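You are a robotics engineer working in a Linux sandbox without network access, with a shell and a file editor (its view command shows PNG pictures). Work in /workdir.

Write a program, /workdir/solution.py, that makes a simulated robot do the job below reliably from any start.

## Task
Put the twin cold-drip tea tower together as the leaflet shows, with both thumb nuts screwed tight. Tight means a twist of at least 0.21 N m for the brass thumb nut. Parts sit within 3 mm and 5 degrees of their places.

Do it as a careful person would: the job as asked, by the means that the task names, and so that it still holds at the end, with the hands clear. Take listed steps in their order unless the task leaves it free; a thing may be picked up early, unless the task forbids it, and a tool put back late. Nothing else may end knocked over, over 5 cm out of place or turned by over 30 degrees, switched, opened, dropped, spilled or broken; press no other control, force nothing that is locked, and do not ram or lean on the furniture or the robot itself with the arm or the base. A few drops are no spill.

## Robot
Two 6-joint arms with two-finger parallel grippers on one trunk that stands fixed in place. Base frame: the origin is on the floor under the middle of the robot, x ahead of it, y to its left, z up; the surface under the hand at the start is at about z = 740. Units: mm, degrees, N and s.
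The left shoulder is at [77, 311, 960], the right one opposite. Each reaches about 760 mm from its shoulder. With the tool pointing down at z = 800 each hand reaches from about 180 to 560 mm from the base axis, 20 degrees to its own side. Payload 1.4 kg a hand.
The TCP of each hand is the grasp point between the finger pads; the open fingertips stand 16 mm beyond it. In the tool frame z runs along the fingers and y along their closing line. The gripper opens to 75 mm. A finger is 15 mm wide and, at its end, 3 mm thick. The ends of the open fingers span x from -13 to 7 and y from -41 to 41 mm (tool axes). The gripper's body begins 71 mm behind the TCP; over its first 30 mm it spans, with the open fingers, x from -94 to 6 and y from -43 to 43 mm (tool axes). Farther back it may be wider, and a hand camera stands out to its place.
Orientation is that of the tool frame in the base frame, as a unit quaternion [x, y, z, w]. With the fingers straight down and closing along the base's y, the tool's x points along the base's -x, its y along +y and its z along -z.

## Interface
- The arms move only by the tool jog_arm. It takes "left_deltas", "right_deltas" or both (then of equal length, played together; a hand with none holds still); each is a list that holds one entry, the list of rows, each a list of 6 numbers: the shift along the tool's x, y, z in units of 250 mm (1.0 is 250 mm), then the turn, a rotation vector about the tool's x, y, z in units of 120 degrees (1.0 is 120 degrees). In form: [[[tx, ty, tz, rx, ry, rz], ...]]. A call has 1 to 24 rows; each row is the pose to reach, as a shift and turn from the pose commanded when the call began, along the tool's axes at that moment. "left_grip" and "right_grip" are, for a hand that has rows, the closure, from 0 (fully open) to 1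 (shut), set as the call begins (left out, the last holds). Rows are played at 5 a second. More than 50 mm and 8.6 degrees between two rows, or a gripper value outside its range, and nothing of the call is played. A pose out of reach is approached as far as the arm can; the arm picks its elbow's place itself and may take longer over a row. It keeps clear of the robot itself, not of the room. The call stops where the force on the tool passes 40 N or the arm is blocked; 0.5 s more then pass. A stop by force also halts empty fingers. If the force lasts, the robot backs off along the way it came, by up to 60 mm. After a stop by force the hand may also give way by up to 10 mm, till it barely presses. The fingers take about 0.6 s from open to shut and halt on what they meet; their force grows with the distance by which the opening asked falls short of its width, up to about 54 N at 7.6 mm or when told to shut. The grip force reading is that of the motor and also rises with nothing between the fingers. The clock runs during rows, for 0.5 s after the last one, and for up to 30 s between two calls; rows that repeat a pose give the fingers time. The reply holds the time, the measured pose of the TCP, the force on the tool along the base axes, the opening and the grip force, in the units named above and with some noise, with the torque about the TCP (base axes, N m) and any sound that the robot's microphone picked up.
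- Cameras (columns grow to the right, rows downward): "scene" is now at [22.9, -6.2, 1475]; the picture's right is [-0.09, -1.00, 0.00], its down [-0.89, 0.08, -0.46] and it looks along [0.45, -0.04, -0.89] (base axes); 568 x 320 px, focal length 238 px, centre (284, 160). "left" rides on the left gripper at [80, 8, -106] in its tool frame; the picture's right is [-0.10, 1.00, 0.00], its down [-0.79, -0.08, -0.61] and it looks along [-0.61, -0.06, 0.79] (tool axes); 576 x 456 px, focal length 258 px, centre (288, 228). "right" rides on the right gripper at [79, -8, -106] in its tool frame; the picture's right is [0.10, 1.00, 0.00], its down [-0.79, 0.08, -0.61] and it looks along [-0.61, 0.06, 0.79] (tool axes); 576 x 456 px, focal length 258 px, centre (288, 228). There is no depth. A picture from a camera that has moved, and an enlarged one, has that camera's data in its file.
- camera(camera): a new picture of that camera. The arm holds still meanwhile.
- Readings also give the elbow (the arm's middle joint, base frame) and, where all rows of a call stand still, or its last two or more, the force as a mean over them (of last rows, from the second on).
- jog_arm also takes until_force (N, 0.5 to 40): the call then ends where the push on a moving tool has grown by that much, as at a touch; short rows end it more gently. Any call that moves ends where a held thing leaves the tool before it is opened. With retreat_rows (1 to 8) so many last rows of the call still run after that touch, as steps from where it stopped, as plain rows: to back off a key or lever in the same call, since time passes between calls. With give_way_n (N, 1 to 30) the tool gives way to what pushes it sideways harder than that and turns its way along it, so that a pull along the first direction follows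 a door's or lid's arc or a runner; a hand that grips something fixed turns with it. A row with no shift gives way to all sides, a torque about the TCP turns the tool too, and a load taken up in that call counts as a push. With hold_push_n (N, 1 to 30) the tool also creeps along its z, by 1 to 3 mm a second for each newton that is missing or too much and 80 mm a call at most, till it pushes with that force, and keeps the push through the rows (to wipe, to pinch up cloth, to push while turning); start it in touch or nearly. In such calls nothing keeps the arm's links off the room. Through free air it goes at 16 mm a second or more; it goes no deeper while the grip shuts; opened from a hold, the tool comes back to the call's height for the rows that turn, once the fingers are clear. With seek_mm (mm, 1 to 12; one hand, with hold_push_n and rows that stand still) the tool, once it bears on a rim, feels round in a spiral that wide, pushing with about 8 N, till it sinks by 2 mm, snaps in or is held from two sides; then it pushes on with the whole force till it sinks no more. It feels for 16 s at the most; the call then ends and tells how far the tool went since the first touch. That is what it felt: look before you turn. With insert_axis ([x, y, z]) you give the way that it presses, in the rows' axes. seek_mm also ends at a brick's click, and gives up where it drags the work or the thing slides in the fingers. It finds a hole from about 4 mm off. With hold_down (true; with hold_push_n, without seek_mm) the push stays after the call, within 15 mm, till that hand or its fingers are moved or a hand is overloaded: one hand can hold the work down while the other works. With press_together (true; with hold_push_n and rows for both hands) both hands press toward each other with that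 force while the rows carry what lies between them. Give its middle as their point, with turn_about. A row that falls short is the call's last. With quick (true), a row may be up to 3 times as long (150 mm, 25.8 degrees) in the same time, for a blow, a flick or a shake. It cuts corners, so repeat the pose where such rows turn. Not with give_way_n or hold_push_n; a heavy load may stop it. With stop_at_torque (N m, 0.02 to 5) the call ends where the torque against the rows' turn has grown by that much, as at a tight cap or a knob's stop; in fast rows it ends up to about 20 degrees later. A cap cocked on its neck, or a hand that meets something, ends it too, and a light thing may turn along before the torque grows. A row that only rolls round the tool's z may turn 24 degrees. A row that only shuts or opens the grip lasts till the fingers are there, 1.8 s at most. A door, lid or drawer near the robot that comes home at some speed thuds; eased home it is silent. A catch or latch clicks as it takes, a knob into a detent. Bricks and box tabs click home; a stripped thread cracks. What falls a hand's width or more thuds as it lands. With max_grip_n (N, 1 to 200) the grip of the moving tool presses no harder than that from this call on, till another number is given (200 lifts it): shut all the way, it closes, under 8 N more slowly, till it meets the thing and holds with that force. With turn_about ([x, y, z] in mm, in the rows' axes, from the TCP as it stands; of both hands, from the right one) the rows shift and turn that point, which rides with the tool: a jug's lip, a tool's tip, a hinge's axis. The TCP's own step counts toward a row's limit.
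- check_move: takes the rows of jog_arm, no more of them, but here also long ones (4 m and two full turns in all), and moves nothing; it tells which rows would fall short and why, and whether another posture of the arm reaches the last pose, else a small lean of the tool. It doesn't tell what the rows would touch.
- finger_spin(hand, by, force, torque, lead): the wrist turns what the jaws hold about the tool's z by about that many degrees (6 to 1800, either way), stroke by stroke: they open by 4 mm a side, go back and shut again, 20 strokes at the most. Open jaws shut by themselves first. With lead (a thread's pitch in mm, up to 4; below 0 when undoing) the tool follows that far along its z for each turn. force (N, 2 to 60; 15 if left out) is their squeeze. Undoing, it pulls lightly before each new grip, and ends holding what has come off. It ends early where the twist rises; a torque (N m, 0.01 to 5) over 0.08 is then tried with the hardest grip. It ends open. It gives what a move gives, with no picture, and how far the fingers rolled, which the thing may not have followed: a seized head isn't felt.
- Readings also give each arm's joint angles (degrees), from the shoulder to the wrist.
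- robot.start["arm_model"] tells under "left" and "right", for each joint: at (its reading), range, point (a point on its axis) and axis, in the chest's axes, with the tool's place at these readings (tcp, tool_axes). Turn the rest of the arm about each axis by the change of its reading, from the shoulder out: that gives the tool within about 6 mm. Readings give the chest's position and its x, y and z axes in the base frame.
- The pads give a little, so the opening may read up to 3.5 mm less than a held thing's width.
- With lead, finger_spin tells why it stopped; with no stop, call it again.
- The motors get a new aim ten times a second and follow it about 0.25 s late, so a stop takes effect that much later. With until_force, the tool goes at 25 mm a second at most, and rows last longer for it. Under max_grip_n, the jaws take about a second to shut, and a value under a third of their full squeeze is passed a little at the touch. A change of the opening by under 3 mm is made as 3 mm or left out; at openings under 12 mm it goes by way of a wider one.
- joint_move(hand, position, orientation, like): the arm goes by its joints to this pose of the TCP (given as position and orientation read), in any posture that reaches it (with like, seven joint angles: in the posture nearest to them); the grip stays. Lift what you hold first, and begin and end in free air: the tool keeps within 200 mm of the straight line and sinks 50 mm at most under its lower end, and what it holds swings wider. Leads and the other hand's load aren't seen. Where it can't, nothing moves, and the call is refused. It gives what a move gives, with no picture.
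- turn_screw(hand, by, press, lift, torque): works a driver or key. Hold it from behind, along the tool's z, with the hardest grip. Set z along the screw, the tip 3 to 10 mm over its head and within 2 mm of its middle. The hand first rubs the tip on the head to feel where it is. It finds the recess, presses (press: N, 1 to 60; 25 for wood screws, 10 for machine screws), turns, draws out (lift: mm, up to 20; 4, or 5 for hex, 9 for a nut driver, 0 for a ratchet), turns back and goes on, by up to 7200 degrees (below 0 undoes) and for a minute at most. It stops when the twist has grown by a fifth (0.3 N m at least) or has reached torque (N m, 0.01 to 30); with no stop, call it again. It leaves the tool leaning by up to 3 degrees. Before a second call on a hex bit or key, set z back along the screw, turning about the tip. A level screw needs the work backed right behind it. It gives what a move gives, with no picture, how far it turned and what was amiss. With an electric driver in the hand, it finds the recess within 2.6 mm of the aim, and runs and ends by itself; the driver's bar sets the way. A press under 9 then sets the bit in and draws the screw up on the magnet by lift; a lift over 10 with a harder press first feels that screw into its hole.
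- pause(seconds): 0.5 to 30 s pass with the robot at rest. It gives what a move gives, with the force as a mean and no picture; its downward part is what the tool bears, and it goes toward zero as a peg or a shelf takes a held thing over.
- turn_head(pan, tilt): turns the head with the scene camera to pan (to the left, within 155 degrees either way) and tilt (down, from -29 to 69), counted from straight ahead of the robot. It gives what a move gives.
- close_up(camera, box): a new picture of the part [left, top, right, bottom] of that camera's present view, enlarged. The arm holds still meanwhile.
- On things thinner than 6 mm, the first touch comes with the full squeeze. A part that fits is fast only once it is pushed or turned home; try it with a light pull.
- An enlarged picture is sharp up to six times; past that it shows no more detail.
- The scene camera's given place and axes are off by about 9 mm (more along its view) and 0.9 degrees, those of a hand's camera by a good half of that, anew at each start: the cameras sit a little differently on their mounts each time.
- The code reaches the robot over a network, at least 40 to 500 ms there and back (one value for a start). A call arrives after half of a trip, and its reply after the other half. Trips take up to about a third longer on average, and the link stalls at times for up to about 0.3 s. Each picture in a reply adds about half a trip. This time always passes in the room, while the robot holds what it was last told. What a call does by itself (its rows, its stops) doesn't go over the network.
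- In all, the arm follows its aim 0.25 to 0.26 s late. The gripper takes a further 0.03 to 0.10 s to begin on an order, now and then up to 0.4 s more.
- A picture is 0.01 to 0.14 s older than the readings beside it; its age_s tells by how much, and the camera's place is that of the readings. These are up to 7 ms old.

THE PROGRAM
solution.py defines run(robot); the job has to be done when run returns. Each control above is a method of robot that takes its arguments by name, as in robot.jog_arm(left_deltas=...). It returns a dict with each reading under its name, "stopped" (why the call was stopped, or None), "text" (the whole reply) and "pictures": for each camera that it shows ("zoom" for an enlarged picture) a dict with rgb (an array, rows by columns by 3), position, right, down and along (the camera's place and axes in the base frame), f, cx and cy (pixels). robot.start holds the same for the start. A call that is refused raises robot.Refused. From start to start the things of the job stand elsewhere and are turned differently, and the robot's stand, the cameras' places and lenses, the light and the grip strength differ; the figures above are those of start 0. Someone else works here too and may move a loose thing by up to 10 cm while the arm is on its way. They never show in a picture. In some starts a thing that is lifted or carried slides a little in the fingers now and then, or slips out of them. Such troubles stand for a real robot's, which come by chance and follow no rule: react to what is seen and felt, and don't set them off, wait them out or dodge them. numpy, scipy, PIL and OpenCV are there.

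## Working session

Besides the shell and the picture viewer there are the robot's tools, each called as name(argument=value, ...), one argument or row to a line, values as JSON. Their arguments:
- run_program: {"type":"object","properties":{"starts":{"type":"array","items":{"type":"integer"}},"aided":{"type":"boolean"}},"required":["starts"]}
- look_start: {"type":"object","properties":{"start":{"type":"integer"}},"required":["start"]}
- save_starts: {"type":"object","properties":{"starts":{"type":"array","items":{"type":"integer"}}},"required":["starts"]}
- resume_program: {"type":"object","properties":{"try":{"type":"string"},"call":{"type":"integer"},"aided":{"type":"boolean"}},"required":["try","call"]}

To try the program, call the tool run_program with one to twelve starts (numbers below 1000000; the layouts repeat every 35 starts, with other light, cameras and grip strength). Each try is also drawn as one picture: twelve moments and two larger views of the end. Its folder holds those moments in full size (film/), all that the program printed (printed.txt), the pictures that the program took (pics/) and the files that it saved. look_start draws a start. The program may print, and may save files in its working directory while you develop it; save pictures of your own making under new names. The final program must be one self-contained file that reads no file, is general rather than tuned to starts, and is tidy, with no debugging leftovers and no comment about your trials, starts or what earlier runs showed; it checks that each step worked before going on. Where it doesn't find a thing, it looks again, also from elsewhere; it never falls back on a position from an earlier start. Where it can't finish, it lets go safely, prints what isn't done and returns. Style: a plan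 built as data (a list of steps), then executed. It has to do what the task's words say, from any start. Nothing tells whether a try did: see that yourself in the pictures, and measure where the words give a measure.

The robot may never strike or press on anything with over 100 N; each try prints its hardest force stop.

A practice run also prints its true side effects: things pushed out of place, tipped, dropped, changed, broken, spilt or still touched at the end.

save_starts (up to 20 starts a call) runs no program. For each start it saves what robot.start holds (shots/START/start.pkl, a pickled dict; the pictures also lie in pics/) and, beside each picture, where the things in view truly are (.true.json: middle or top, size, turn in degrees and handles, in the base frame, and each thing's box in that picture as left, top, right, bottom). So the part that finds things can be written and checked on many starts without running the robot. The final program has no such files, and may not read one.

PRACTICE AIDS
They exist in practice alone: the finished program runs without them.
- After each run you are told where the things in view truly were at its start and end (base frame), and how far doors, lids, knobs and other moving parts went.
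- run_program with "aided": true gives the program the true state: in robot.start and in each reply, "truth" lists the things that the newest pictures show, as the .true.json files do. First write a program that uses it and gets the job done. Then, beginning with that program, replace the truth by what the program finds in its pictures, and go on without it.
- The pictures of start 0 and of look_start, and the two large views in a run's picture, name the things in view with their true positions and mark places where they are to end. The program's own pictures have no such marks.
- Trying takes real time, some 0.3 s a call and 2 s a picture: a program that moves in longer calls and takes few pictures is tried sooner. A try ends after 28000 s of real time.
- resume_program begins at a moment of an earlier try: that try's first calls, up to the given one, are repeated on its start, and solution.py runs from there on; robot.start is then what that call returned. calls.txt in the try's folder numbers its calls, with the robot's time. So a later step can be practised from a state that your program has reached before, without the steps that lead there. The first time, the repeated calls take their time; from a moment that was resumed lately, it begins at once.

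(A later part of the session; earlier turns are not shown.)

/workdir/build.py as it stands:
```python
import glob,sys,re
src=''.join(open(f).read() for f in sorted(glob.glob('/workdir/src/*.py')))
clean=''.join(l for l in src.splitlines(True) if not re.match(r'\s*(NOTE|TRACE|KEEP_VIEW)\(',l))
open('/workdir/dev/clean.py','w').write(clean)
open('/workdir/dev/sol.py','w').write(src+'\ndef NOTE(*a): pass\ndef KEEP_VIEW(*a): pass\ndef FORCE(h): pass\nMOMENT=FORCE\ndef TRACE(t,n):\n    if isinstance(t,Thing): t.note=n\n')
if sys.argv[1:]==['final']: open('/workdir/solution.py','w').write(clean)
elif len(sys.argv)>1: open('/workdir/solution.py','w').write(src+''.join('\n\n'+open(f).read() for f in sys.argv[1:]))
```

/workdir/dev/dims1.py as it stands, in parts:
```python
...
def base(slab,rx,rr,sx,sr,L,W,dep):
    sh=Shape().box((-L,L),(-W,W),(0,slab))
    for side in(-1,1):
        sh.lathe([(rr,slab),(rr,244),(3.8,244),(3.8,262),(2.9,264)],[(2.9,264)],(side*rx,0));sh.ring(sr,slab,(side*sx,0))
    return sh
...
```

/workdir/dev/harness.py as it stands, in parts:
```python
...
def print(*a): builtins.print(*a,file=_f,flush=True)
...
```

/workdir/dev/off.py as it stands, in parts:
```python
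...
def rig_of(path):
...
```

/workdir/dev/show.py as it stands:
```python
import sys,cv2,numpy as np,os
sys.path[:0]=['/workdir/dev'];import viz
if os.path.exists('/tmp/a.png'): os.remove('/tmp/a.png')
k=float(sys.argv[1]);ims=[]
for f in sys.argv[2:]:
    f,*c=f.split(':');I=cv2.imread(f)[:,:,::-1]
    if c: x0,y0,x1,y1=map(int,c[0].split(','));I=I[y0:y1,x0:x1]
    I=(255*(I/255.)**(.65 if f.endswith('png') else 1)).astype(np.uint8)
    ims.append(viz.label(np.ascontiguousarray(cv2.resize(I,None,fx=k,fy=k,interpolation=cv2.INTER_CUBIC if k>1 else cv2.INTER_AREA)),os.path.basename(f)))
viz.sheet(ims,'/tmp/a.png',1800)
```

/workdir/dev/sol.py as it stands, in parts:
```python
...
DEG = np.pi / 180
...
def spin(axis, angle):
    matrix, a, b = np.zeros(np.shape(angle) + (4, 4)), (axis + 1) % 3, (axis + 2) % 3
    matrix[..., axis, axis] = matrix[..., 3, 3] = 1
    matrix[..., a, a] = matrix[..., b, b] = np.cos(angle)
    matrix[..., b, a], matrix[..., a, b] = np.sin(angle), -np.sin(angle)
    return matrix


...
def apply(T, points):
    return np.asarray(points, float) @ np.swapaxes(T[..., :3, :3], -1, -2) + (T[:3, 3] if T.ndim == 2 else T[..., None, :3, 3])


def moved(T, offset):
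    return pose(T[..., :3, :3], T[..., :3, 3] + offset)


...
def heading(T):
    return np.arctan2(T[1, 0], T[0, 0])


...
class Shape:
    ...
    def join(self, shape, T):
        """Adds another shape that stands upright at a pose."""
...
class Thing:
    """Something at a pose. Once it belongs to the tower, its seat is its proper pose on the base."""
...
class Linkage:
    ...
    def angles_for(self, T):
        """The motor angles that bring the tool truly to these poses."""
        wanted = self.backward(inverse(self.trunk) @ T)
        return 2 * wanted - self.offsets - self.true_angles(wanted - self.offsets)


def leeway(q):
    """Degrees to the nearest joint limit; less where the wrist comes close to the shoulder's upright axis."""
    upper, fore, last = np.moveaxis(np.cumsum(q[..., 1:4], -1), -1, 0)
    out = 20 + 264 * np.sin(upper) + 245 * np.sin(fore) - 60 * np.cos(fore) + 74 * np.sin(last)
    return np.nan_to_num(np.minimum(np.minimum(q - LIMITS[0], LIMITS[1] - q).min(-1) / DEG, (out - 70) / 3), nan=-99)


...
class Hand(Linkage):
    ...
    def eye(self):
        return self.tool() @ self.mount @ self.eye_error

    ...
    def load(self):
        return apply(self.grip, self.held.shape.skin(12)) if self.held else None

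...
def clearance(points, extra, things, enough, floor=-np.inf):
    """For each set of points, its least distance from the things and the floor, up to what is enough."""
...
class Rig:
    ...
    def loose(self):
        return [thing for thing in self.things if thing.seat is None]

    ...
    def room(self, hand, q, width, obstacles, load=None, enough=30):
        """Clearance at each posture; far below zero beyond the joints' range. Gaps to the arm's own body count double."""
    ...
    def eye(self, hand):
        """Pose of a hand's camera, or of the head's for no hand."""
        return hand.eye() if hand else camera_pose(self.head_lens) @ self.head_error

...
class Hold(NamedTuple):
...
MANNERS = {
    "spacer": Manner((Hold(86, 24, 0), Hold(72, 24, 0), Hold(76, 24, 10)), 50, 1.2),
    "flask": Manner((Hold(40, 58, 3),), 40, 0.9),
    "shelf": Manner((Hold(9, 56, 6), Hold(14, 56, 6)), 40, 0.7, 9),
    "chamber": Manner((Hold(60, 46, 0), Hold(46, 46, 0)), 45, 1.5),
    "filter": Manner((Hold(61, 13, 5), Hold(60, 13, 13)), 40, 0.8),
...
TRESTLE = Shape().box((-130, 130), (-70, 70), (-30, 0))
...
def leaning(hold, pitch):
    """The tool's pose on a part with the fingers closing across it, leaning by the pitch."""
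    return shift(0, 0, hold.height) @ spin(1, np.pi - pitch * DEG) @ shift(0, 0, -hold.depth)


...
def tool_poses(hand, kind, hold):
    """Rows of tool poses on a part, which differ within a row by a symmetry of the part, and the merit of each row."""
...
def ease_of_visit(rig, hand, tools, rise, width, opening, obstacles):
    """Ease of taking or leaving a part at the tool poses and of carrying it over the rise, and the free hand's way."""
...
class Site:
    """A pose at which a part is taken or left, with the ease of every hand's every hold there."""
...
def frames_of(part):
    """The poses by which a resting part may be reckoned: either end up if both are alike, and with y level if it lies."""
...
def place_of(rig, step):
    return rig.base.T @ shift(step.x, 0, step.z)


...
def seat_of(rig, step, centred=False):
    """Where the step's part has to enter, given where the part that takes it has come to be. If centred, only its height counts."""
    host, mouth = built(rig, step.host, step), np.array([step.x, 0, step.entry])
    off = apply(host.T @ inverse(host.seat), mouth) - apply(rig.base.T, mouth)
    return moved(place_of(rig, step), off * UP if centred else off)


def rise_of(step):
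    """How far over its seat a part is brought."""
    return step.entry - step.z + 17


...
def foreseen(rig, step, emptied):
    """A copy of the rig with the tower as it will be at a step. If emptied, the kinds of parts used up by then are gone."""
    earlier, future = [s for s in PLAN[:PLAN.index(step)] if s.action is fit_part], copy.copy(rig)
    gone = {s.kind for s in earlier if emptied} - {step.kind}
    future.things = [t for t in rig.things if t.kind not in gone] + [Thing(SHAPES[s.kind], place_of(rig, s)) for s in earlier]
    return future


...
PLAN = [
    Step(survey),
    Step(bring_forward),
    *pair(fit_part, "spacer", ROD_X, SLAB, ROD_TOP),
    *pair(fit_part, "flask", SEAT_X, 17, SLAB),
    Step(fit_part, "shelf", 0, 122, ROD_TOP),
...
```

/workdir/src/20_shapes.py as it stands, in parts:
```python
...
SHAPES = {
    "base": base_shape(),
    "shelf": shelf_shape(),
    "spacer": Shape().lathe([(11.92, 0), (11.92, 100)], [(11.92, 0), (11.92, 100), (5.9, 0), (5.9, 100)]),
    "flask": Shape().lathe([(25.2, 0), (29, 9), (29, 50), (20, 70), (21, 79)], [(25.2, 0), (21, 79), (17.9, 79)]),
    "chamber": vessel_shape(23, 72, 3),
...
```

View /tmp/a.png

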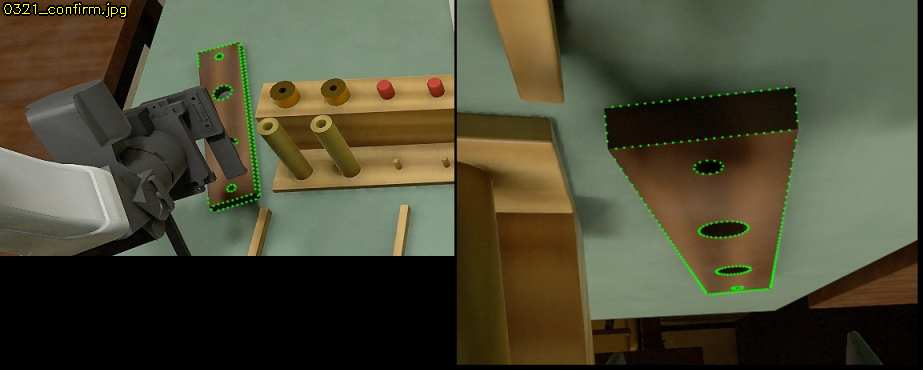

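```bash
cd /workdir && cat src/60_survey.py; cat dev/t_plan.py; cat dev/off.py
```

```text
# ---------------------------------------------------------------------------- finding things

FIELD = (110, 900), (-760, 680)
MAP_STEP = 1.2

# Logarithms of red and of blue over green, against the table's, and how far each may stray.
TINTS = {
    "base": (0.18, 0.19, 0.08, 0.10), "shelf": (0.38, 0.00, 0.16, 0.22), "spacer": (0.34, -0.85, 0.16, 0.45),
    "flask": (0.045, 0.06, 0.10, 0.11), "chamber": (0.85, -1.10, 0.35, 0.80), "filter": (0.17, 0.17, 0.08, 0.10),
    "tank": (-0.37, 0.47, 0.28, 0.22), "lid": (0.50, -0.13, 0.22, 0.28), "needle": (1.30, -0.25, 0.55, 0.50),
    "nut": (0.55, -1.30, 0.22, 0.75), "caddy": (0.45, -0.70, 0.20, 0.50), "rack": (0.42, -0.45, 0.14, 0.30),
    "leaflet": (0.19, 0.13, 0.08, 0.10),
}
STOCK = {"leaflet": 1, "caddy": 1, "rack": 1, "shelf": 2, "tank": 2, "chamber": 2, "lid": 2, "filter": 2, "flask": 2,
         "spacer": 4, "nut": 2, "needle": 2}
TOPPLES = {"tank": (48, 70, 90, 180), "chamber": (54, 72, 90, 180), "flask": (90, 180), "filter": (100,),
           "needle": (85,), "nut": (90,), "spacer": (90,)}
TIPPY, GLASS = {"tank", "chamber"}, {"tank", "chamber", "flask"}
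CLEAR = 1.18          # the least merit, from outline and colour, with which a thing counts as found
CADDY_PLACES = ([("spacer", x, 0, 8) for x in (-90, -30, 30, 90)] + [("nut", x, 60, 80) for x in (-90, -30)]
                + [("needle", x, 60, 3) for x in (30, 90)])


def overhead(rig, xs=FIELD[0], ys=FIELD[1], zoom=3.0):
    """The head's view of a part of the table, put together from close-ups and turned to look straight down."""
    eye, size = rig.eye(None), np.array(rig.head_lens["rgb"].shape[1::-1])
    down = pose([[0, -1, 0], [-1, 0, 0], [0, 0, -1]], eye[:3, 3])
    f = (eye[2, 3] - TABLE) / MAP_STEP
    corners = np.array(list(itertools.product(xs, ys, [TABLE])))
    local = apply(inverse(down), corners)[:, :2] / MAP_STEP
    centre, extent = -local.min(0), np.ptp(local, axis=0).astype(int)
    rays = (inverse(eye) @ down)[:3, :3] @ np.array([[1, 0, 0.5 - centre[0]], [0, 1, 0.5 - centre[1]], [0, 0, f]])
    pixels = np.clip(rig.pixels(None, corners), 0, size)
    low, high, span = pixels.min(0), pixels.max(0), np.round(size / zoom)
    starts = [np.clip(np.linspace(a, b - s, int(np.ceil((b - a - 2) / (s - 2)))) if b - a > s else [(a + b - s) / 2], 0, n - s)
              for a, b, s, n in zip(low, high, span, size)]
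    rgb = np.zeros((extent[1], extent[0], 3), np.uint8)
    for corner in itertools.product(*starts):
        tile = rig.snap(None, np.r_[np.floor(corner), np.floor(corner) + span])
        lens = np.array([[tile["f"], 0, tile["cx"] - 0.5], [0, tile["f"], tile["cy"] - 0.5], [0, 0, 1]])
        cv2.warpPerspective(np.ascontiguousarray(tile["rgb"]), lens @ rays, tuple(extent), rgb,
                            cv2.INTER_LINEAR | cv2.WARP_INVERSE_MAP, cv2.BORDER_TRANSPARENT)
    return rig.view(None, rgb, f, centre, camera_pose(rig.head_lens), inverse(eye) @ down)


def table_tint(tints):
    """The tint that prevails among those of points on the table."""
    return np.median(tints[np.abs(tints - np.median(tints, 0)).max(1) < 0.3], 0)


class TableMap:
    """What an overhead view tells of the table: its extent, where it is bare, and what has changed since the first such view."""

    def __init__(self, rig, view):
        self.view, self.camera, self.first = view, rig.eye(None) @ view.turn, rig.map.first if rig.map else view.rgb
        tints = cv2.blur(view.tints(), (5, 5))
        bare = np.abs(tints - table_tint(tints[::9, ::9].reshape(-1, 2))).max(2) < 0.13
        self.distances = MAP_STEP * cv2.distanceTransform(bare.astype(np.uint8), cv2.DIST_L2, 3)
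        corner = self.camera[:2, 3] + MAP_STEP * view.centre[::-1]
        xs, ys = (corner[k] - MAP_STEP * np.flatnonzero((self.distances > 8).mean(1 - k) > 0.12) for k in (0, 1))
        self.extent = np.array([(FIELD[0][0], xs.max()), (ys.min(), ys.max())])
        now, then = (np.log(cv2.blur(np.float32(rgb), (3, 3)) + 15) for rgb in (view.rgb, self.first))
        self.changed = cv2.blur(np.abs(now - then).max(2), (5, 5)) > 0.06

    def look_past(self, things):
        """Takes the table to be bare under and behind the things."""
        bare = np.uint8(self.distances > 0)
        for thing in things:
            outline = thing.centre() + 1.3 * (thing.corners() - thing.centre())
            cv2.fillConvexPoly(bare, cv2.convexHull(np.int32(self.view.project(apply(inverse(self.camera), outline)))), 1)
        self.distances = MAP_STEP * cv2.distanceTransform(bare, cv2.DIST_L2, 3)

    def at(self, image, points):
        return self.view.pick(image, self.view.project(apply(inverse(self.camera), points)))

    def inside(self, points):
        return np.minimum(points[..., :2] - self.extent[:, 0], self.extent[:, 1] - points[..., :2]).min(-1)

    def bare_around(self, points):
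        """How far it is from beneath each point to the nearest spot that is not bare table."""
        return np.minimum(self.at(self.distances, points * (1, 1, 0) + TABLE * UP), self.inside(points) - 15)

    def unseen(self, points, things):
        return ~self.view.visible(self.camera, apply(inverse(self.camera), points), planes_of(things))

    def may_be_new(self, points, unseen):
        """Whether something may have come to be at each set of points."""
        return unseen | (self.at(self.changed, points).mean(-1) > 0.6)


def resting_poses(kind, toppled):
    """The ways in which a thing may rest on the table with its middle over the origin."""
    shape = SHAPES[kind]
    if kind in BULKY:
        turns = spin(2, np.arange(*BULKY[kind], 3) * DEG)
    elif toppled:
        turns = [spin(2, a * DEG) @ spin(1, tilt * DEG) for tilt in TOPPLES[kind] for a in range(0, 360, 12 if tilt < 180 else 360)]
    else:
        turns = [np.eye(4)]
    lift = 9 if kind == "shelf" else 0
    return [moved(T, np.r_[-apply(T, shape.centre())[:2], TABLE + lift - apply(T, np.vstack(shape.corners))[:, 2].min()]) for T in turns]


def with_ledges(rig, spots):
    """The spots on the table, and above them those on the flat tops of known things."""
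    layers = [spots]
    for thing in [thing for thing in rig.things if thing.kind in BULKY and thing.kind != "leaflet"]:
        for planes, corners in zip(thing.planes(), thing.shape.corners):
            top = apply(thing.T, corners)[:, 2].max()
            if np.ptp(corners[:, 1]) > 30:
                layers.append(spots[((spots + (top - 4) * UP) @ planes[:, :3].T + planes[:, 3]).max(1) < 0] + (top - TABLE) * UP)
    return np.vstack(layers)


class Scan:
    """The search for one kind of thing in a region of the table that a view shows."""

    def __init__(self, rig, view, kind, region):
        self.rig, self.view, self.kind, self.shape = rig, view, kind, SHAPES[kind]
        self.camera, self.others = rig.eye(view.hand) @ view.turn, planes_of(rig.things)
        self.back, self.step = inverse(self.camera), 8 if kind in BULKY else 3.5
        self.spots = np.stack(np.meshgrid(*(np.arange(*span, self.step) for span in region), 0), -1).reshape(-1, 3)
        ground = apply(self.back, self.spots[::max(1, len(self.spots) // 1500)] + TABLE * UP)
        self.ground = ground[view.visible(self.camera, ground, self.others)]
        self.swatches = np.vstack([self.shape.core()[:16], np.outer([5, 8, 10, 12, 14] * (kind in TIPPY), UP)])

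    def likeness(self):
        """How much each pixel's tint is the kind's. From a hand's camera, sheen may wash it out toward white."""
        tints, (own, white, leeways) = self.view.tints(), np.float32([TINTS[self.kind][:2], TINTS["leaflet"][:2], TINTS[self.kind][2:]])
        tints -= table_tint(self.view.pick(tints, self.view.project(self.ground)))
        alike = [(1 - 0.3 * sheen) / (1 + (((tints - own - sheen * (white - own)) / leeways) ** 2).sum(2) ** 2)
                 for sheen in ((0, 0.35, 0.65) if self.view.hand else (0,))]
        return np.where(self.view.covered, 0.5, np.max(alike, 0))

    def pixels(self, T, points, spots):
        return self.view.project(apply(self.back @ T, points).astype(np.float32) + np.float32(spots @ self.camera[:3, :3])[:, None])

    def colours(self, T, spots):
        return self.view.pick(self.likeness, self.pixels(T, self.swatches, spots)).mean(1)

    def scores(self, T, spots, colours):
        """How much the picture looks like the thing at a pose shifted to each of the spots."""
        points, normals, _, scale = self.view.outline(self.camera, self.shape, moved(T, spots[colours.argmax()]), self.others[:0], 1.75 * self.step)
        if len(points) < 10:
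            return 0 * colours
        blur = min((0, 1.2, 2.5, 5), key=lambda b: abs(b - 0.4 * self.step * scale))
        return self.view.match(self.pixels(T, points, spots), normals, blur) * (0.4 + 0.6 * colours)

    def candidates(self):
        """The poses that look most like the thing, with their scores, best first."""
        if len(self.ground) < 20:
            return []
        mishap, view, groups, found = self.kind in self.rig.lost, self.view, [], []
        poses = resting_poses(self.kind, False) + (resting_poses(self.kind, True) if self.kind in (self.rig.lost | TIPPY) & set(TOPPLES) else [])
        spots = with_ledges(self.rig, self.spots) if mishap else self.spots
        near = apply(poses[0], self.shape.core()).mean(0) + 3 * self.step * np.array([(0, 0, 0), (1, 0, 0), (-1, 0, 0), (0, 1, 0), (0, -1, 0)])
        pixels = self.pixels(np.eye(4), near, spots)
        spots = spots[view.inside(pixels[:, 0], -15) & (view.pick(self.likeness, pixels).max(1) > 0.5)]
        spots = spots[np.any([view.visible(self.camera, apply(self.back, spots + point), self.others) for point in near[1:]], 0)]
        cells = np.floor(spots / (0.042 * self.step * np.median(np.linalg.norm(self.ground, axis=1)))) @ (1, 1000, 0.001)
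        for members in (np.float32(spots[cells == cell]) for cell in np.unique(cells)):
            unseen = mishap and self.rig.map.unseen(members + (TABLE + 12) * UP, self.rig.things)
            for T in poses:
                colours = self.colours(T, members)
                if self.kind not in TIPPY and (members[0, 2] > 0 or not standing(T)):
                    colours *= self.rig.map.may_be_new(apply(T, self.swatches[:8]) + members[:, None], unseen & bool(view.hand))
                if colours.max() > 0.3:
                    good = colours > 0.55 * colours.max()
                    groups.append((T, members[good], colours[good]))
        for T, members, colours in sorted(groups, key=lambda group: -group[2].max())[:600]:
            scores = self.scores(T, members, colours)
            for _ in range(2):
                at = members[scores.argmax()]
                found.append((scores.max(), moved(T, at)))
                scores[np.linalg.norm(members - at, axis=1) < 30] = 0
        return sorted(found, key=lambda entry: -entry[0])

    def merit(self, thing, sighting):
        """How sure it is that a fitted thing is there. What is hidden, unsteady or was refuted before counts against it."""
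        here = np.zeros((1, 3))
        score = self.scores(thing.T, here, self.colours(thing.T, here))[0]
        poise = 0 if standing(thing.T) else -0.05 if thing.T[2, 2] < np.cos(40 * DEG) else -0.3
        refutations = sum(k == self.kind and np.linalg.norm(centre - thing.centre()) < 25 for k, centre in self.rig.refuted)
        sharpness = 2 * (sighting.quality - 0.66) if self.view.hand and self.kind not in GLASS else 0
        missing = max(0, (80 if self.kind in BULKY and self.kind != "leaflet" else 40) - sighting.count)
        TRACE(thing, [sighting.quality, score, sighting.count])
        return sighting.quality + min(score, 0.95) + sharpness + poise - 0.2 * refutations - 0.012 * missing


def overlaps(thing, others):
    inner = np.c_[apply(thing.T, thing.shape.core()), np.ones(len(thing.shape.core()))]
    return any(((other.planes() @ inner.T).max(1).min(0) < -1).mean() > 0.1
               or other.kind == thing.kind and np.linalg.norm(other.centre() - thing.centre()) < 25 for other in others)


def find(rig, view, kind, count, region=FIELD, calibrated=True):
    """Adds up to count things of a kind that the view clearly shows and that are not known yet. Doubtful ones become leads."""
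    scan, fitted, tried, added = Scan(rig, view, kind, region), [], [], []
    for score, T in scan.candidates():
        thing = Thing(SHAPES[kind], T, kind)
        if len(tried) >= 5 * count + 3 or score < 0.25:
            break
        if sum(np.linalg.norm(thing.centre() - centre) < 30 for centre in tried) < (2 if standing(T) else 6) and not overlaps(thing, rig.things):
            tried.append(thing.centre())
            fit = Fit(rig, {thing: 5}, calibrated)
            sighting = fit.spot(view, thing, least=0.5)
            fit.commit()
            ray = scan.camera[:3, 3] - thing.centre()
            thing.T = moved(thing.T, ray / ray[2] * max(TABLE - thing.corners()[:, 2].min() - 1.5, 0))
            if sighting.used:
                fitted.append((scan.merit(thing, sighting), thing))
    for merit, thing in sorted(fitted, key=lambda entry: -entry[0]):
        if len(added) < count and not overlaps(thing, rig.things):
            NOTE("found" if merit > CLEAR else "lead", kind, thing.centre(), float(np.degrees(np.arccos(np.clip(thing.T[2, 2], -1, 1)))), thing.__dict__.get("note"), float(merit))
            if merit > CLEAR:
                added.append(thing)
                rig.things.append(thing)
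            elif not view.hand and all(k != kind or np.linalg.norm(place - thing.centre()) > 25 for k, place in rig.leads):
                rig.leads.append((kind, thing.centre()))
    return added


def locate(rig, views, thing, reaches, against_tower=False, either_way=False):
    """Fits a thing to the views within each of the reaches, if need be end for end too. Gives the best fit or None, and the sightings.

    A shelf is first fitted to the head's view, as a hand's may show no more than its end."""
    outcomes, believed = [], thing.T
    order = sorted(views, key=lambda view: thing.kind == "shelf" and view.hand is not None)
    turned = believed @ moved(spin(1, np.pi), 2 * thing.shape.core().mean(0) * UP)
    for (rank, reach), thing.T in itertools.product(enumerate(reaches), [believed] + [turned] * either_way):
        if rank < 2 or not outcomes:
            fit = Fit(rig, {thing: reach})
            for view in views * against_tower:
                fit.spot_tower(view, {thing}, least=0.4)
            seen = {view: fit.spot(view, thing, least=0.42) for view in order}
            sightings = [seen[view] for view in views]
            NOTE("   locate", thing.kind, reach, [s.quality for s in sightings], [s.count for s in sightings])
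            if any(s.used for s in sightings):
                quality = np.average([s.quality for s in sightings], weights=[min(s.count, 100) for s in sightings])
                outcomes.append((quality - 0.04 * (rank + (thing.T is turned)), fit, sightings))
    thing.T = believed
    return max(outcomes, key=lambda outcome: outcome[0], default=(0, None, sightings))[1:]
# dry run of the planner on surveyed rigs
from off import *
def pitch(T): return np.degrees(np.arctan2(np.hypot(*T[:2,2]),-T[2,2]))*np.sign(-T[2,0])
from tr import truth
def world(s):
    st=pickle.load(open(f'/workdir/shots/{s}/start.pkl','rb'))
    class R: start=st
    rig=Rig(R);out=[]
    for t in truth(s):
        k=t['name'].split()[-1]
        if k=='needle': continue
        if t['tilt']==0 or k=='shelf': out.append(Thing(SHAPES[k],shift(*t['centre'][:2],t['centre'][2]-t['size'][2]/2)@spin(2,t['yaw']*DEG),k))
    sp=[t for t in out if t.kind=='spacer'];C=pose(sp[0].T[:3,:3],np.mean([t.T[:3,3] for t in sp],0)-8*UP)
    out+=[Thing(SHAPES['caddy'],C,'caddy')]+[Thing(SHAPES[k],C@shift(*p),k) for k,*p in CADDY_PLACES if k!='spacer']
    rig.things=out;rig.base=b=[t for t in out if t.kind=='base'][0];b.seat=np.eye(4);b.T=b.T@spin(2,np.pi*(b.T[0,0]>0))
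    old=[Thing(t.shape,t.T) for t in out]
    class M: bare_around=lambda p:clearance((p*(1,1,0)+(TABLE+15)*UP).reshape(-1,1,3),np.zeros(1),old,60).reshape(p.shape[:-1])
    rig.map=M
    return rig

def shuffle(rig,seed):
    # a new layout: small parts thrown anew among the big ones, big ones jittered
    rng=np.random.default_rng(seed);cad=caddy_of(rig);load=[t for t in rig.loose() if in_caddy(cad,t)];shelves=[t for t in rig.things if t.kind=='shelf']
    small=[t for t in movable(rig) if t.kind!='shelf'];groups=[[rig.base],[cad]+load,shelves]+[[t] for t in rig.things if t.kind=='rack']+[[t] for t in small]
    placed=[t for t in rig.things if t.kind=='leaflet']
    for g in groups:
        for k in range(3000):
            c=g[0].centre()*(1,1,0);big=g[0].kind in BULKY;w=min(1,30/(k+1)) if g[0] is rig.base else 1
            to=c+rng.normal(size=3)*(25,40,0)*w*(1+k/300) if big else np.array([rng.uniform(200,560),rng.uniform(-480,480),0])
            M=shift(*to)@spin(2,rng.normal()*10*DEG)@shift(*-c)
            if not big and min(np.hypot(to[0]-60,abs(to[1])-300),999)>560: continue
            P=np.vstack([apply(M@t.T,t.shape.skin(15)) for t in g])
            if P[:,0].min()>150 and (not placed or clearance(P[None],np.zeros(len(P)),placed,40)[0]>22): break
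        for t in g: t.T=M@t.T
        placed+=g
    old=[Thing(t.shape,t.T) for t in rig.things if t.kind in BULKY and t.kind!='shelf']+[Thing(Shape().box((-125,125),(-62,62),(0,30)),pose(shelves[0].T[:3,:3],np.mean([t.T[:3,3]*(1,1,0) for t in shelves],0)+TABLE*UP))]
    class M: bare_around=lambda p:np.minimum(clearance((p*(1,1,0)+(TABLE+15)*UP).reshape(-1,1,3),np.zeros(1),old,60).reshape(p.shape[:-1]),np.minimum(p[...,0]-180,530-np.abs(p[...,1])))
    rig.map=M
def dry(rig):
    o=[]
    for h in rig.hands: h.q=h.aim=PARKED
    rig.travel=rig.look=lambda *a,**k:None
    def tk(rig,p,g):
        h=g.hand;h.held=p;p.T=g.source@g.pick@inverse(g.place);h.grip=inverse(g.place)
        o.append('%s%s:%s%d%s/%.0f'%(p.kind[:2],'~'*(not standing(g.source)),h.name[0],round(pitch(g.place)),'@%d'%round(abs(g.place[0,3]),-1) if p.kind=='shelf' else '',g.ease))
    def pd(rig,h,T): h.held.T=T;h.held=None;o[-1]=o[-1].upper()+'>(%d,%d)'%tuple(T[:2,3])
    def lg(rig,h): h.held=None
    def cs(rig,v,p,st): p.seat=shift(st.x,0,st.z);return True
    def do(rig,ps):
        p=max(ps,key=lambda t:t.centre()[0]*(t.centre()[0]<270))
        if p.kind!='shelf' or p.centre()[0]>270: raise Trouble('nohand')
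        h,T,_,pull,M=plan_drag(rig,p);p.T=M@p.T;o.append('DRAG:%s%d'%(h.name[0],np.linalg.norm(pull)))
    sol.take,sol.put_down,sol.let_go,sol.check_seat,sol.draw_out=tk,pd,lg,cs,do
    sol.lift_off=sol.follow_tower=sol.enter=sol.bring_home=lambda *a:1
    sol.NOTE=lambda *a:a[0]=='blocker' and o.append('BLOCKER') or a[0]=='drag' and os.environ.get('DRAG') and print(*[np.round(v,2) if not isinstance(v,str) else v for v in a])
    bring_forward(rig,None)
    for st in PLAN[2:]:
        seat=shift(st.x,0,st.z);T=rig.base.T@seat
        if st.action is screw_tight:
            n=built(rig,'nut',st);n.seat=seat;n.T=T
            try: h,tools,w=plan_stroke(rig,n,NUT_OPENING);o.append('S:%s%d/%d'%(h.name[0],pitch(tools[0]),STROKE_STEP*(len(tools)-1)))
            except Trouble: o.append('S:XXXX')
            continue
        try: fit_part(rig,st)
        except Trouble as t:
            c=[t for t in rig.loose() if t.kind==st.kind];o.append(st.kind[:2]+(':XXXX%s'%[p.centre()[:2].astype(int).tolist() for p in c] if c else ':none'))
            p=c[0] if c else Thing(SHAPES[st.kind],T,st.kind);rig.things+=[p]*(not c);p.T=T;p.seat=seat
    return o
def load(run):
    if '.' in run: rig=world(int(run.split('.')[0]));shuffle(rig,int(run.replace('.','')));return rig
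    return world(int(run)) if run.isdigit() else rig_of(sorted(glob.glob(run+'/ck_*'))[0])
if __name__=='__main__':
  for run in sys.argv[1:]:
    rig=load(run);t0=time.time();o=dry(rig)
    if not os.environ.get('ALL'): o=[w for w in o if w!=w.lower() and not (w[:2]=='S:' and 'X' not in w) or w.endswith(('/0','/1','/2'))]
    print(run[-12:],int(run.split('start')[-1].split('.')[0])%35,rig.base.T[:2,3].astype(int),round(heading(rig.base.T)/DEG),' '.join(o),'%.0fs'%(time.time()-t0),flush=True)
# offline rig from a checkpoint, and views from stored pickles
import os,sys,pickle,time,glob;sys.path[:0]=['/workdir/dev','/workdir']
import sol
from sol import *
np.set_printoptions(precision=2,suppress=True,linewidth=170)
def rig_of(path):
    st=pickle.load(open(path,'rb'))
    class R: start=st['start']
    rig=Rig(R)
    for k in 'head_lens head_error head_swing lost refuted leads caddy_load'.split():
        if k in st: setattr(rig,k,st[k])
    maps=sorted(glob.glob(os.path.dirname(path)+'/v/*_map.pkl'));maps=[m for m in maps if int(os.path.basename(m)[:4])<=st['n']]
    for m in maps[:1]+maps[1:][-1:]: rig.map=TableMap(rig,views_of(rig,m)[0])
    for d in st['things']:
        t=Thing(SHAPES[d['kind']],d['T'],d['kind']);t.__dict__.update(d);rig.things.append(t)
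    rig.base=rig.things[st['base']]
    if rig.map: rig.map.look_past(t for t in movable(rig) if t.kind!='shelf')
    for h,d in zip(rig.hands,st['hands']): h.__dict__.update(d);h.held=None if d['held'] is None else rig.things[d['held']]
    return rig
def views_of(rig,path):
    out=[]
    for d in pickle.load(open(path,'rb')):
        v=View(np.ascontiguousarray(cv2.imdecode(d['jpg'],1)[:,:,::-1]),d['f'],d['centre']+.5,d['blockers'])
        v.hand=next((h for h in rig.hands if h.name==d['hand']),None);v.given,v.turn,v.stances=d['given'],d['turn'],dict(zip(rig.hands,d['stances']));v.things=d['things']
        for h in rig.hands: h.q,h.drift=np.array(v.stances[h][0]),v.stances[h][1]
        out.append(v)
    return out
def fmt(a):
    if isinstance(a,(list,tuple,np.ndarray)) and len(a) and not isinstance(a[0],str): return str(np.round(np.array(a,float),2).tolist()).replace(', ',' ').replace('.0 ',' ').replace('.0]',']')
    return '%.2f'%a if isinstance(a,float) else str(a)
def talk(): sol.NOTE=lambda *a:print('  ',*map(fmt,a))
```

```bash
cd /workdir && grep -n "shelf" src/20_shapes.py | head; ls shots | head -50; ls shots/11/ shots/11/pics; python3 - <<'E'
import json,glob
for s in (11,0,1,2,4):
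    f=glob.glob(f'shots/{s}/pics/*scene*.true.json')
    if not f: continue
    d=json.load(open(f[0]))
    d=d if isinstance(d,list) else d.get('things',d)
    print(s,[(t['name'],t.get('centre'),t.get('size'),t.get('yaw')) for t in d if 'shelf' in t['name'] or 'slat' in t['name'] or 'batten' in t['name']])
print([t['name'] for t in d])
E
```

```text
156:def shelf_shape():
185:    "shelf": shelf_shape(),
200:BULKY = {"base": (0, 180), "shelf": (0, 180), "rack": (0, 180), "caddy": (-180, 0), "leaflet": (-130, -50)}
0
1
10
11
12
13
14
15
16
17
18
19
2
20
21
22
23
24
25
26
27
28
29
3
30
31
32
33
34
4
5
6
7
8
9
shots/11/:
pics
start.pkl

shots/11/pics:
000_left.json
000_left.png
000_left.true.json
000_right.json
000_right.png
000_right.true.json
000_scene.json
000_scene.png
000_scene.true.json
11 [('slate tower base', [472.0, -17.0, 872.0], [270.0, 110.0, 264.0], 93.0), ('walnut shelf', [336.0, 320.0, 758.0], [260.0, 56.0, 12.0], -94.0), ('walnut shelf', [425.0, 314.0, 758.0], [260.0, 56.0, 12.0], -94.0)]
0 [('slate tower base', [440.0, -2.0, 872.0], [270.0, 110.0, 264.0], -40.0), ('walnut shelf', [234.0, 265.0, 758.0], [260.0, 56.0, 12.0], -85.0), ('walnut shelf', [324.0, 273.0, 758.0], [260.0, 56.0, 12.0], -85.0)]
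1 [('slate tower base', [470.0, 56.0, 872.0], [270.0, 110.0, 264.0], -106.0), ('walnut shelf', [298.0, 341.0, 758.0], [260.0, 56.0, 12.0], -87.0), ('walnut shelf', [369.0, 356.0, 758.0], [260.0, 56.0, 12.0], -87.0)]
2 [('slate tower base', [368.0, -29.0, 872.0], [270.0, 110.0, 264.0], 55.0), ('walnut shelf', [192.0, 308.0, 758.0], [260.0, 56.0, 12.0], -91.0), ('walnut shelf', [282.0, 306.0, 758.0], [260.0, 56.0, 12.0], -91.0)]
4 [('slate tower base', [460.0, 27.0, 872.0], [270.0, 110.0, 264.0], 75.0), ('walnut shelf', [200.0, 314.0, 758.0], [260.0, 56.0, 12.0], -84.0), ('walnut shelf', [337.0, 415.0, 752.0], [260.0, 56.0, 12.0], 85.0)]
['slate tower base', 'walnut shelf', 'walnut shelf', 'bamboo spacer', 'bamboo spacer', 'glass flask', 'amber leaf chamber', 'steel filter', 'blue water tank', 'drip needle', 'bamboo spacer', 'bamboo spacer', 'glass flask', 'amber leaf chamber', 'steel filter', 'blue water tank']
```

```bash
cd /workdir && export OPENBLAS_NUM_THREADS=1 && python3 build.py && cat > dev/t_l11.py <<'E'
from off import *
rig=rig_of(sys.argv[1]);step=PLAN[6]
seat=seat_of(rig,step)
def pitch(T): return np.degrees(np.arctan2(np.hypot(*T[:2,2]),-T[2,2]))*np.sign(-T[2,0])
parts=[t for t in rig.loose() if t.kind=='shelf']
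print('base',rig.base.T[:3,3],heading(rig.base.T)/DEG)
goal=Site(rig,parts[0],seat,rise_of(step),False)
def show(site,name):
    for (h,hold),e in site.eases.items():
        rows=tool_poses(h,'shelf',hold)[0]
        s=' '.join('%d@%d%s:%.0f'%(round(pitch(rows[r,0])),round(rows[r,0,0,3]),'ab'[j],e[r,j]) for r in range(len(e)) for j in range(2) if e[r,j]>0 and (goal.eases[h,hold][r].max()>0))
        print(name,h.name,hold.height,s)
show(goal,'seat')
for p in parts:
    print(p.T[:3,3],heading(p.T)/DEG)
    for T in frames_of(p): show(Site(rig,p,T,40),'src')
# why do the end grips fail at the source
h=rig.hands[0]
for p in parts:
  for hold in MANNERS['shelf'].holds:
    rows=tool_poses(h,'shelf',hold)[0]
    for r in range(len(rows)):
        if goal.eases[h,hold][r].max()>3:
            for j in range(2):
                T=p.T@rows[r,j];q=h.angles_for(T[None])
                obs=[t for t in rig.things if t is not p]
                print(p.T[:2,3],hold.height,round(pitch(rows[r,0])),j,T[:3,3],'q',q[0]/DEG,'lee',leeway(q),'room',rig.room(h,q,75,obs),'trestle',rig.room(h,q,75,obs+[Thing(TRESTLE,p.T)]))
E
cd dev && python3 t_l11.py ../runs/037_start291/ck_0256.pkl
```

```text
base [468.19 -15.81 740.  ] 93.4053862922761
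seat left 9 52@-126b:6 56@-126b:10 60@-126b:12 64@-126b:12 48@61b:2
seat left 14 52@-126b:4 56@-126b:11 60@-126b:12 64@-126b:12 48@61b:1 -40@84a:1
seat right 9 
seat right 14 -40@84b:1
[420.44 315.33 749.6 ] 86.40438829809254
src left 9 
src left 14 48@61a:6 48@61b:7 -40@84a:6
src right 9 
src right 14 
[329.7  320.95 750.88] 86.24514088454946
src left 9 
src left 14 48@61a:8 48@61b:4 -40@84a:6
src right 9 
src right 14 
[420.44 315.33] 9 52 0 [412.59 189.77 761.48] q [ 31.99  55.27  85.02  68.51 132.59 132.99] lee [-14.99] room [-99.] trestle [-99.]
[420.44 315.33] 9 52 1 [428.35 440.72 763.12] q [ -33.87   65.55   64.07   84.77   49.98 -139.11] lee [-21.11] room [-99.] trestle [-99.]
[420.44 315.33] 9 56 0 [412.57 189.52 761.14] q [ 33.18  58.67  81.14  73.87 134.82 137.13] lee [-19.13] room [-99.] trestle [-99.]
[420.44 315.33] 9 56 1 [428.37 440.97 762.78] q [ -34.85   69.82   58.15   91.14   48.18 -142.67] lee [-24.67] room [-99.] trestle [-99.]
[420.44 315.33] 9 60 0 [412.55 189.31 760.78] q [ 34.27  62.36  76.92  79.68 136.8  141.54] lee [-23.54] room [-99.] trestle [-99.]
[420.44 315.33] 9 60 1 [428.38 441.2  762.42] q [ -35.75   74.61   51.37   98.09   46.58 -146.4 ] lee [-28.4] room [-99.] trestle [-99.]
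[420.44 315.33] 9 64 0 [412.54 189.11 760.41] q [ 35.26  66.32  72.35  85.93 138.53 146.25] lee [-28.25] room [-99.] trestle [-99.]
[420.44 315.33] 9 64 1 [428.39 441.39 762.06] q [ -36.57   80.15   43.22  105.89   45.21 -150.28] lee [-32.28] room [-99.] trestle [-99.]
[420.44 315.33] 14 52 0 [412.6  189.73 766.48] q [ 31.99  54.6   84.99  69.2  132.59 132.99] lee [-14.99] room [-99.] trestle [-99.]
[420.44 315.33] 14 52 1 [428.36 440.69 768.12] q [ -33.86   64.94   64.06   85.39   49.98 -139.1 ] lee [-21.1] room [-99.] trestle [-99.]
[420.44 315.33] 14 56 0 [412.58 189.49 766.14] q [ 33.18  57.99  81.16  74.53 134.82 137.13] lee [-19.13] room [-99.] trestle [-99.]
[420.44 315.33] 14 56 1 [428.38 440.94 767.78] q [ -34.85   69.19   58.21   91.7    48.17 -142.66] lee [-24.66] room [-99.] trestle [-99.]
[420.44 315.33] 14 60 0 [412.56 189.27 765.78] q [ 34.27  61.66  77.01  80.28 136.8  141.54] lee [-23.54] room [-99.] trestle [-99.]
[420.44 315.33] 14 60 1 [428.39 441.16 767.42] q [ -35.75   73.94   51.54   98.59   46.58 -146.39] lee [-28.39] room [-99.] trestle [-99.]
[420.44 315.33] 14 64 0 [412.55 189.08 765.41] q [ 35.26  65.61  72.51  86.48 138.53 146.25] lee [-28.25] room [-99.] trestle [-99.]
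[420.44 315.33] 14 64 1 [428.4  441.36 767.06] q [ -36.57   79.41   43.55  106.29   45.21 -150.28] lee [-32.28] room [-99.] trestle [-99.]
[329.7  320.95] 9 52 0 [321.48 195.46 763.3 ] q [ 39.73  43.9  109.35  60.94 128.11 141.21] lee [-23.21] room [-99.] trestle [-99.]
[329.7  320.95] 9 52 1 [337.94 446.38 763.84] q [ -42.36   53.29   90.64   75.57   55.41 -147.45] lee [-29.45] room [-99.] trestle [-99.]
[329.7  320.95] 9 56 0 [321.46 195.22 762.96] q [ 41.08  47.39 106.04  65.78 129.72 145.22] lee [-27.22] room [-99.] trestle [-99.]
[329.7  320.95] 9 56 1 [337.96 446.62 763.5 ] q [ -43.37   56.96   86.44   80.77   54.16 -150.62] lee [-32.62] room [-99.] trestle [-99.]
[329.7  320.95] 9 60 0 [321.44 195.   762.61] q [ 42.31  51.03 102.6   70.8  131.1  149.33] lee [-31.33] room [-99.] trestle [-99.]
[329.7  320.95] 9 60 1 [337.97 446.85 763.15] q [ -44.28   60.78   82.07   86.11   53.09 -153.83] lee [-35.83] room [-99.] trestle [-99.]
[329.7  320.95] 9 64 0 [321.43 194.8  762.24] q [ 43.41  54.79  99.06  75.99 132.24 153.52] lee [-35.52] room [-99.] trestle [-99.]
[329.7  320.95] 9 64 1 [337.99 447.04 762.78] q [ -45.11   64.73   77.55   91.58   52.2  -157.07] lee [-39.07] room [-99.] trestle [-99.]
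[329.7  320.95] 14 52 0 [321.48 195.45 768.3 ] q [ 39.72  43.09 109.33  61.77 128.12 141.2 ] lee [-23.2] room [-99.] trestle [-99.]
[329.7  320.95] 14 52 1 [337.94 446.37 768.84] q [ -42.36   52.58   90.65   76.27   55.41 -147.44] lee [-29.44] room [-99.] trestle [-99.]
[329.7  320.95] 14 56 0 [321.46 195.2  767.96] q [ 41.08  46.57 106.07  66.55 129.72 145.21] lee [-27.21] room [-99.] trestle [-99.]
[329.7  320.95] 14 56 1 [337.96 446.61 768.5 ] q [ -43.36   56.24   86.5    81.42   54.15 -150.61] lee [-32.61] room [-99.] trestle [-99.]
[329.7  320.95] 14 60 0 [321.45 194.98 767.61] q [ 42.3   50.21 102.7   71.52 131.1  149.32] lee [-31.32] room [-99.] trestle [-99.]
[329.7  320.95] 14 60 1 [337.97 446.83 768.15] q [ -44.28   60.05   82.2    86.71   53.08 -153.82] lee [-35.82] room [-99.] trestle [-99.]
[329.7  320.95] 14 64 0 [321.43 194.79 767.24] q [ 43.41  53.97  99.22  76.65 132.24 153.52] lee [-35.52] room [-99.] trestle [-99.]
[329.7  320.95] 14 64 1 [337.99 447.03 767.78] q [ -45.1    63.98   77.75   92.12   52.2  -157.06] lee [-39.06] room [-99.] trestle [-99.]
```

```bash
cd /workdir && export OPENBLAS_NUM_THREADS=1 && cat > dev/t_l11b.py <<'E'
from off import *
from t_plan import load
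rig=load(sys.argv[1]) if not sys.argv[1].endswith('pkl') else rig_of(sys.argv[1]);step=PLAN[6]
if not sys.argv[1].endswith('pkl'): rig=foreseen(rig,step,True)
seat=place_of(rig,step)
p=[t for t in rig.things if t.kind=='shelf'][0];obs=[t for t in rig.things if t is not p]
print('base',rig.base.T[:3,3],heading(rig.base.T)/DEG)
for h in rig.hands:
  for hold in [Hold(14,56,6),Hold(9,56,6)]:
    for flip in (0,1):
        xs=np.arange(-80,95,5);ps=np.arange(-60,66,4)
        X,P=np.meshgrid(xs,ps)
        rows=moved(leaning(hold,P.ravel()),np.outer(X.ravel(),(1,0,0)))
        skin=h.body.skin(15)
        free=clearance(apply(rows,skin),np.zeros(len(skin)),[Thing(SHAPES['shelf'],np.eye(4))],30)>6
        tools=seat@spin(2,np.pi*flip)@rows
        e=(ease_of_visit(rig,h,tools,rise_of(step),56,68,obs)[0]*free).reshape(X.shape)
        if e.max()>0:
            print(h.name,hold,flip)
            for i in range(len(ps)):
                if e[i].max()>0: print('  ',ps[i],' '.join('%d:%.1f'%(x,v) for x,v in zip(xs,e[i]) if v>0))
E
cd dev && python3 t_l11b.py ../runs/037_start291/ck_0256.pkl; cat layouts.txt; sed -n 150,200p ../src/20_shapes.py
```

```text
base [468.19 -15.81 740.  ] 93.4053862922761
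left Hold(height=14, width=56, depth=6) 0
   -60 80:0.1 85:1.4 90:2.7
   -56 75:0.5 80:1.6 85:2.8 90:3.9
   -52 75:1.5 80:2.6 85:3.6 90:4.7
   -48 75:2.2 80:3.1 85:4.1 90:5.1
   -44 80:3.4 85:4.3 90:5.2
   -40 80:0.5 85:4.2 90:5.1
   -36 85:1.7 90:4.8
left Hold(height=14, width=56, depth=6) 1
   48 65:0.9
left Hold(height=9, width=56, depth=6) 0
   -60 80:0.1 85:1.4 90:2.7
   -56 75:0.5 80:1.6 85:2.8 90:3.9
   -52 80:2.6 85:3.6 90:4.7
   -48 85:0.8 90:3.7
   -44 80:2.3
   -40 85:0.6 90:3.4
left Hold(height=9, width=56, depth=6) 1
   48 65:2.0 70:1.1
right Hold(height=14, width=56, depth=6) 1
   -60 65:4.2 70:7.9 75:12.0 80:12.0 85:12.0 90:12.0
   -56 70:1.8 75:5.6 80:9.0 85:11.6 90:10.3
   -52 75:2.4 80:4.4 85:6.1 90:8.6
   -48 75:2.4 80:5.2 85:5.2 90:6.7
   -44 80:3.5 85:5.5 90:4.8
   -40 80:0.5 85:3.3 90:2.6
   -36 90:0.3
right Hold(height=9, width=56, depth=6) 1
   -60 65:4.2 70:7.3 75:11.5 80:12.0 85:12.0 90:12.0
   -56 70:1.7 75:5.5 80:8.9 85:12.0 90:11.5
   -52 80:2.8 85:6.0 90:9.7
   -48 85:0.8 90:3.7
   -44 75:0.2 80:2.3
   -40 85:3.5 90:3.8
   -36 90:0.7
runs/028_start105 runs/028_start107 runs/028_start108 runs/028_start109 runs/028_start110 runs/028_start111 runs/028_start112 runs/028_start113 runs/028_start114 runs/028_start115 runs/028_start116 runs/029_start117 runs/029_start118 runs/029_start119 runs/029_start120 runs/029_start121 runs/029_start122 runs/029_start123 runs/029_start124 runs/029_start125 runs/029_start126 runs/029_start127 runs/029_start128 runs/030_start141 runs/030_start145 runs/030_start164 runs/032_start166 runs/032_start167 runs/030_start168 runs/030_start169 runs/030_start173
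    for side in SIDES:
        shape.lathe([(3.95, SLAB), (3.95, 160), (3.95, 240), (3.7, 262), (3.1, ROD_TOP)], [(3.0, ROD_TOP)], (side * ROD_X, 0))
        shape.ring(26.7, SLAB, (side * SEAT_X, 0))
    return shape


def shelf_shape():
    shape = Shape().box((-130, 130), (-28, 28), (0, 12))
    for side, z in itertools.product(SIDES, (0, 12)):
        shape.ring(4.8, z, (side * ROD_X, 0)).ring(12, z, (side * SEAT_X, 0))
    return shape


def vessel_shape(radius, height, wall):
    outline = [(7.8, 0), (10.9, 5), (10.9, 20), (radius - 1.8, 20), (radius, 22), (radius, height)]
    return Shape().lathe(outline, [(7.8, 0), (radius - 1.8, 20), (radius, height)]).lined(radius, 26, height, wall)


def caddy_shape():
    shape = Shape().box((-125, 125), (-25, 85), (0, 8)).box((-125, 125), (35, 85), (8, 80))
    for x in (-90, -30, 30, 90):
        shape.box((x - 6, x + 6), (-6, 6), (8, 25), edges=False)
    return shape


def leaflet_shape():
    corners = [(-212, 2, 3), (212, 2, 3), (212, 155, 265), (-212, 155, 265)]
    shape = Shape().hull(np.array(corners + [(-212, 175, 0), (212, 175, 0)], float))
    for k in range(4):
        shape.line(corners[k - 1], corners[k])
    return shape


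SHAPES = {
    "base": base_shape(),
    "shelf": shelf_shape(),
    "spacer": Shape().lathe([(11.92, 0), (11.92, 100)], [(11.92, 0), (11.92, 100), (5.9, 0), (5.9, 100)]),
    "flask": Shape().lathe([(25.2, 0), (29, 9), (29, 50), (20, 70), (21, 79)], [(25.2, 0), (21, 79), (17.9, 79)]),
    "chamber": vessel_shape(23, 72, 3),
    "tank": vessel_shape(28, 92, 2),
    "filter": Shape().lathe([(18.5, 1.4), (18.5, 5), (2, 5), (2, 52), (6.45, 52), (6.45, 66.5), (5, 68)],
                            [(18.5, 1.4), (18.5, 5), (6.45, 52), (5, 68)]),
    "lid": Shape().lathe([(24.5, 0), (24.5, 6.5), (28.5, 6.5), (28.5, 19)], [(28.5, 6.5), (28.5, 19), (5.4, 19)]),
    "nut": Shape().lathe([(14.7, 0), (14.7, 16)], [(14.7, 0), (14.7, 16), (4.1, 0), (4.1, 16)]),
    "needle": Shape().lathe([(2, 0), (2, 77), (8.8, 77), (8.8, 93), (7.3, 95)], [(8.8, 77), (7.3, 95)]),
    "caddy": caddy_shape(),
    "rack": Shape().box((-148, 148), (-35, 35), (0, 28)),
    "leaflet": leaflet_shape(),
}
# The things that are not round, and the headings in degrees at which they are looked for.
BULKY = {"base": (0, 180), "shelf": (0, 180), "rack": (0, 180), "caddy": (-180, 0), "leaflet": (-130, -50)}
```

```bash
cd /workdir && python3 dev/show.py 0.9 runs/037_start291/v/0069_map.jpg
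```

```text
(no output)
```

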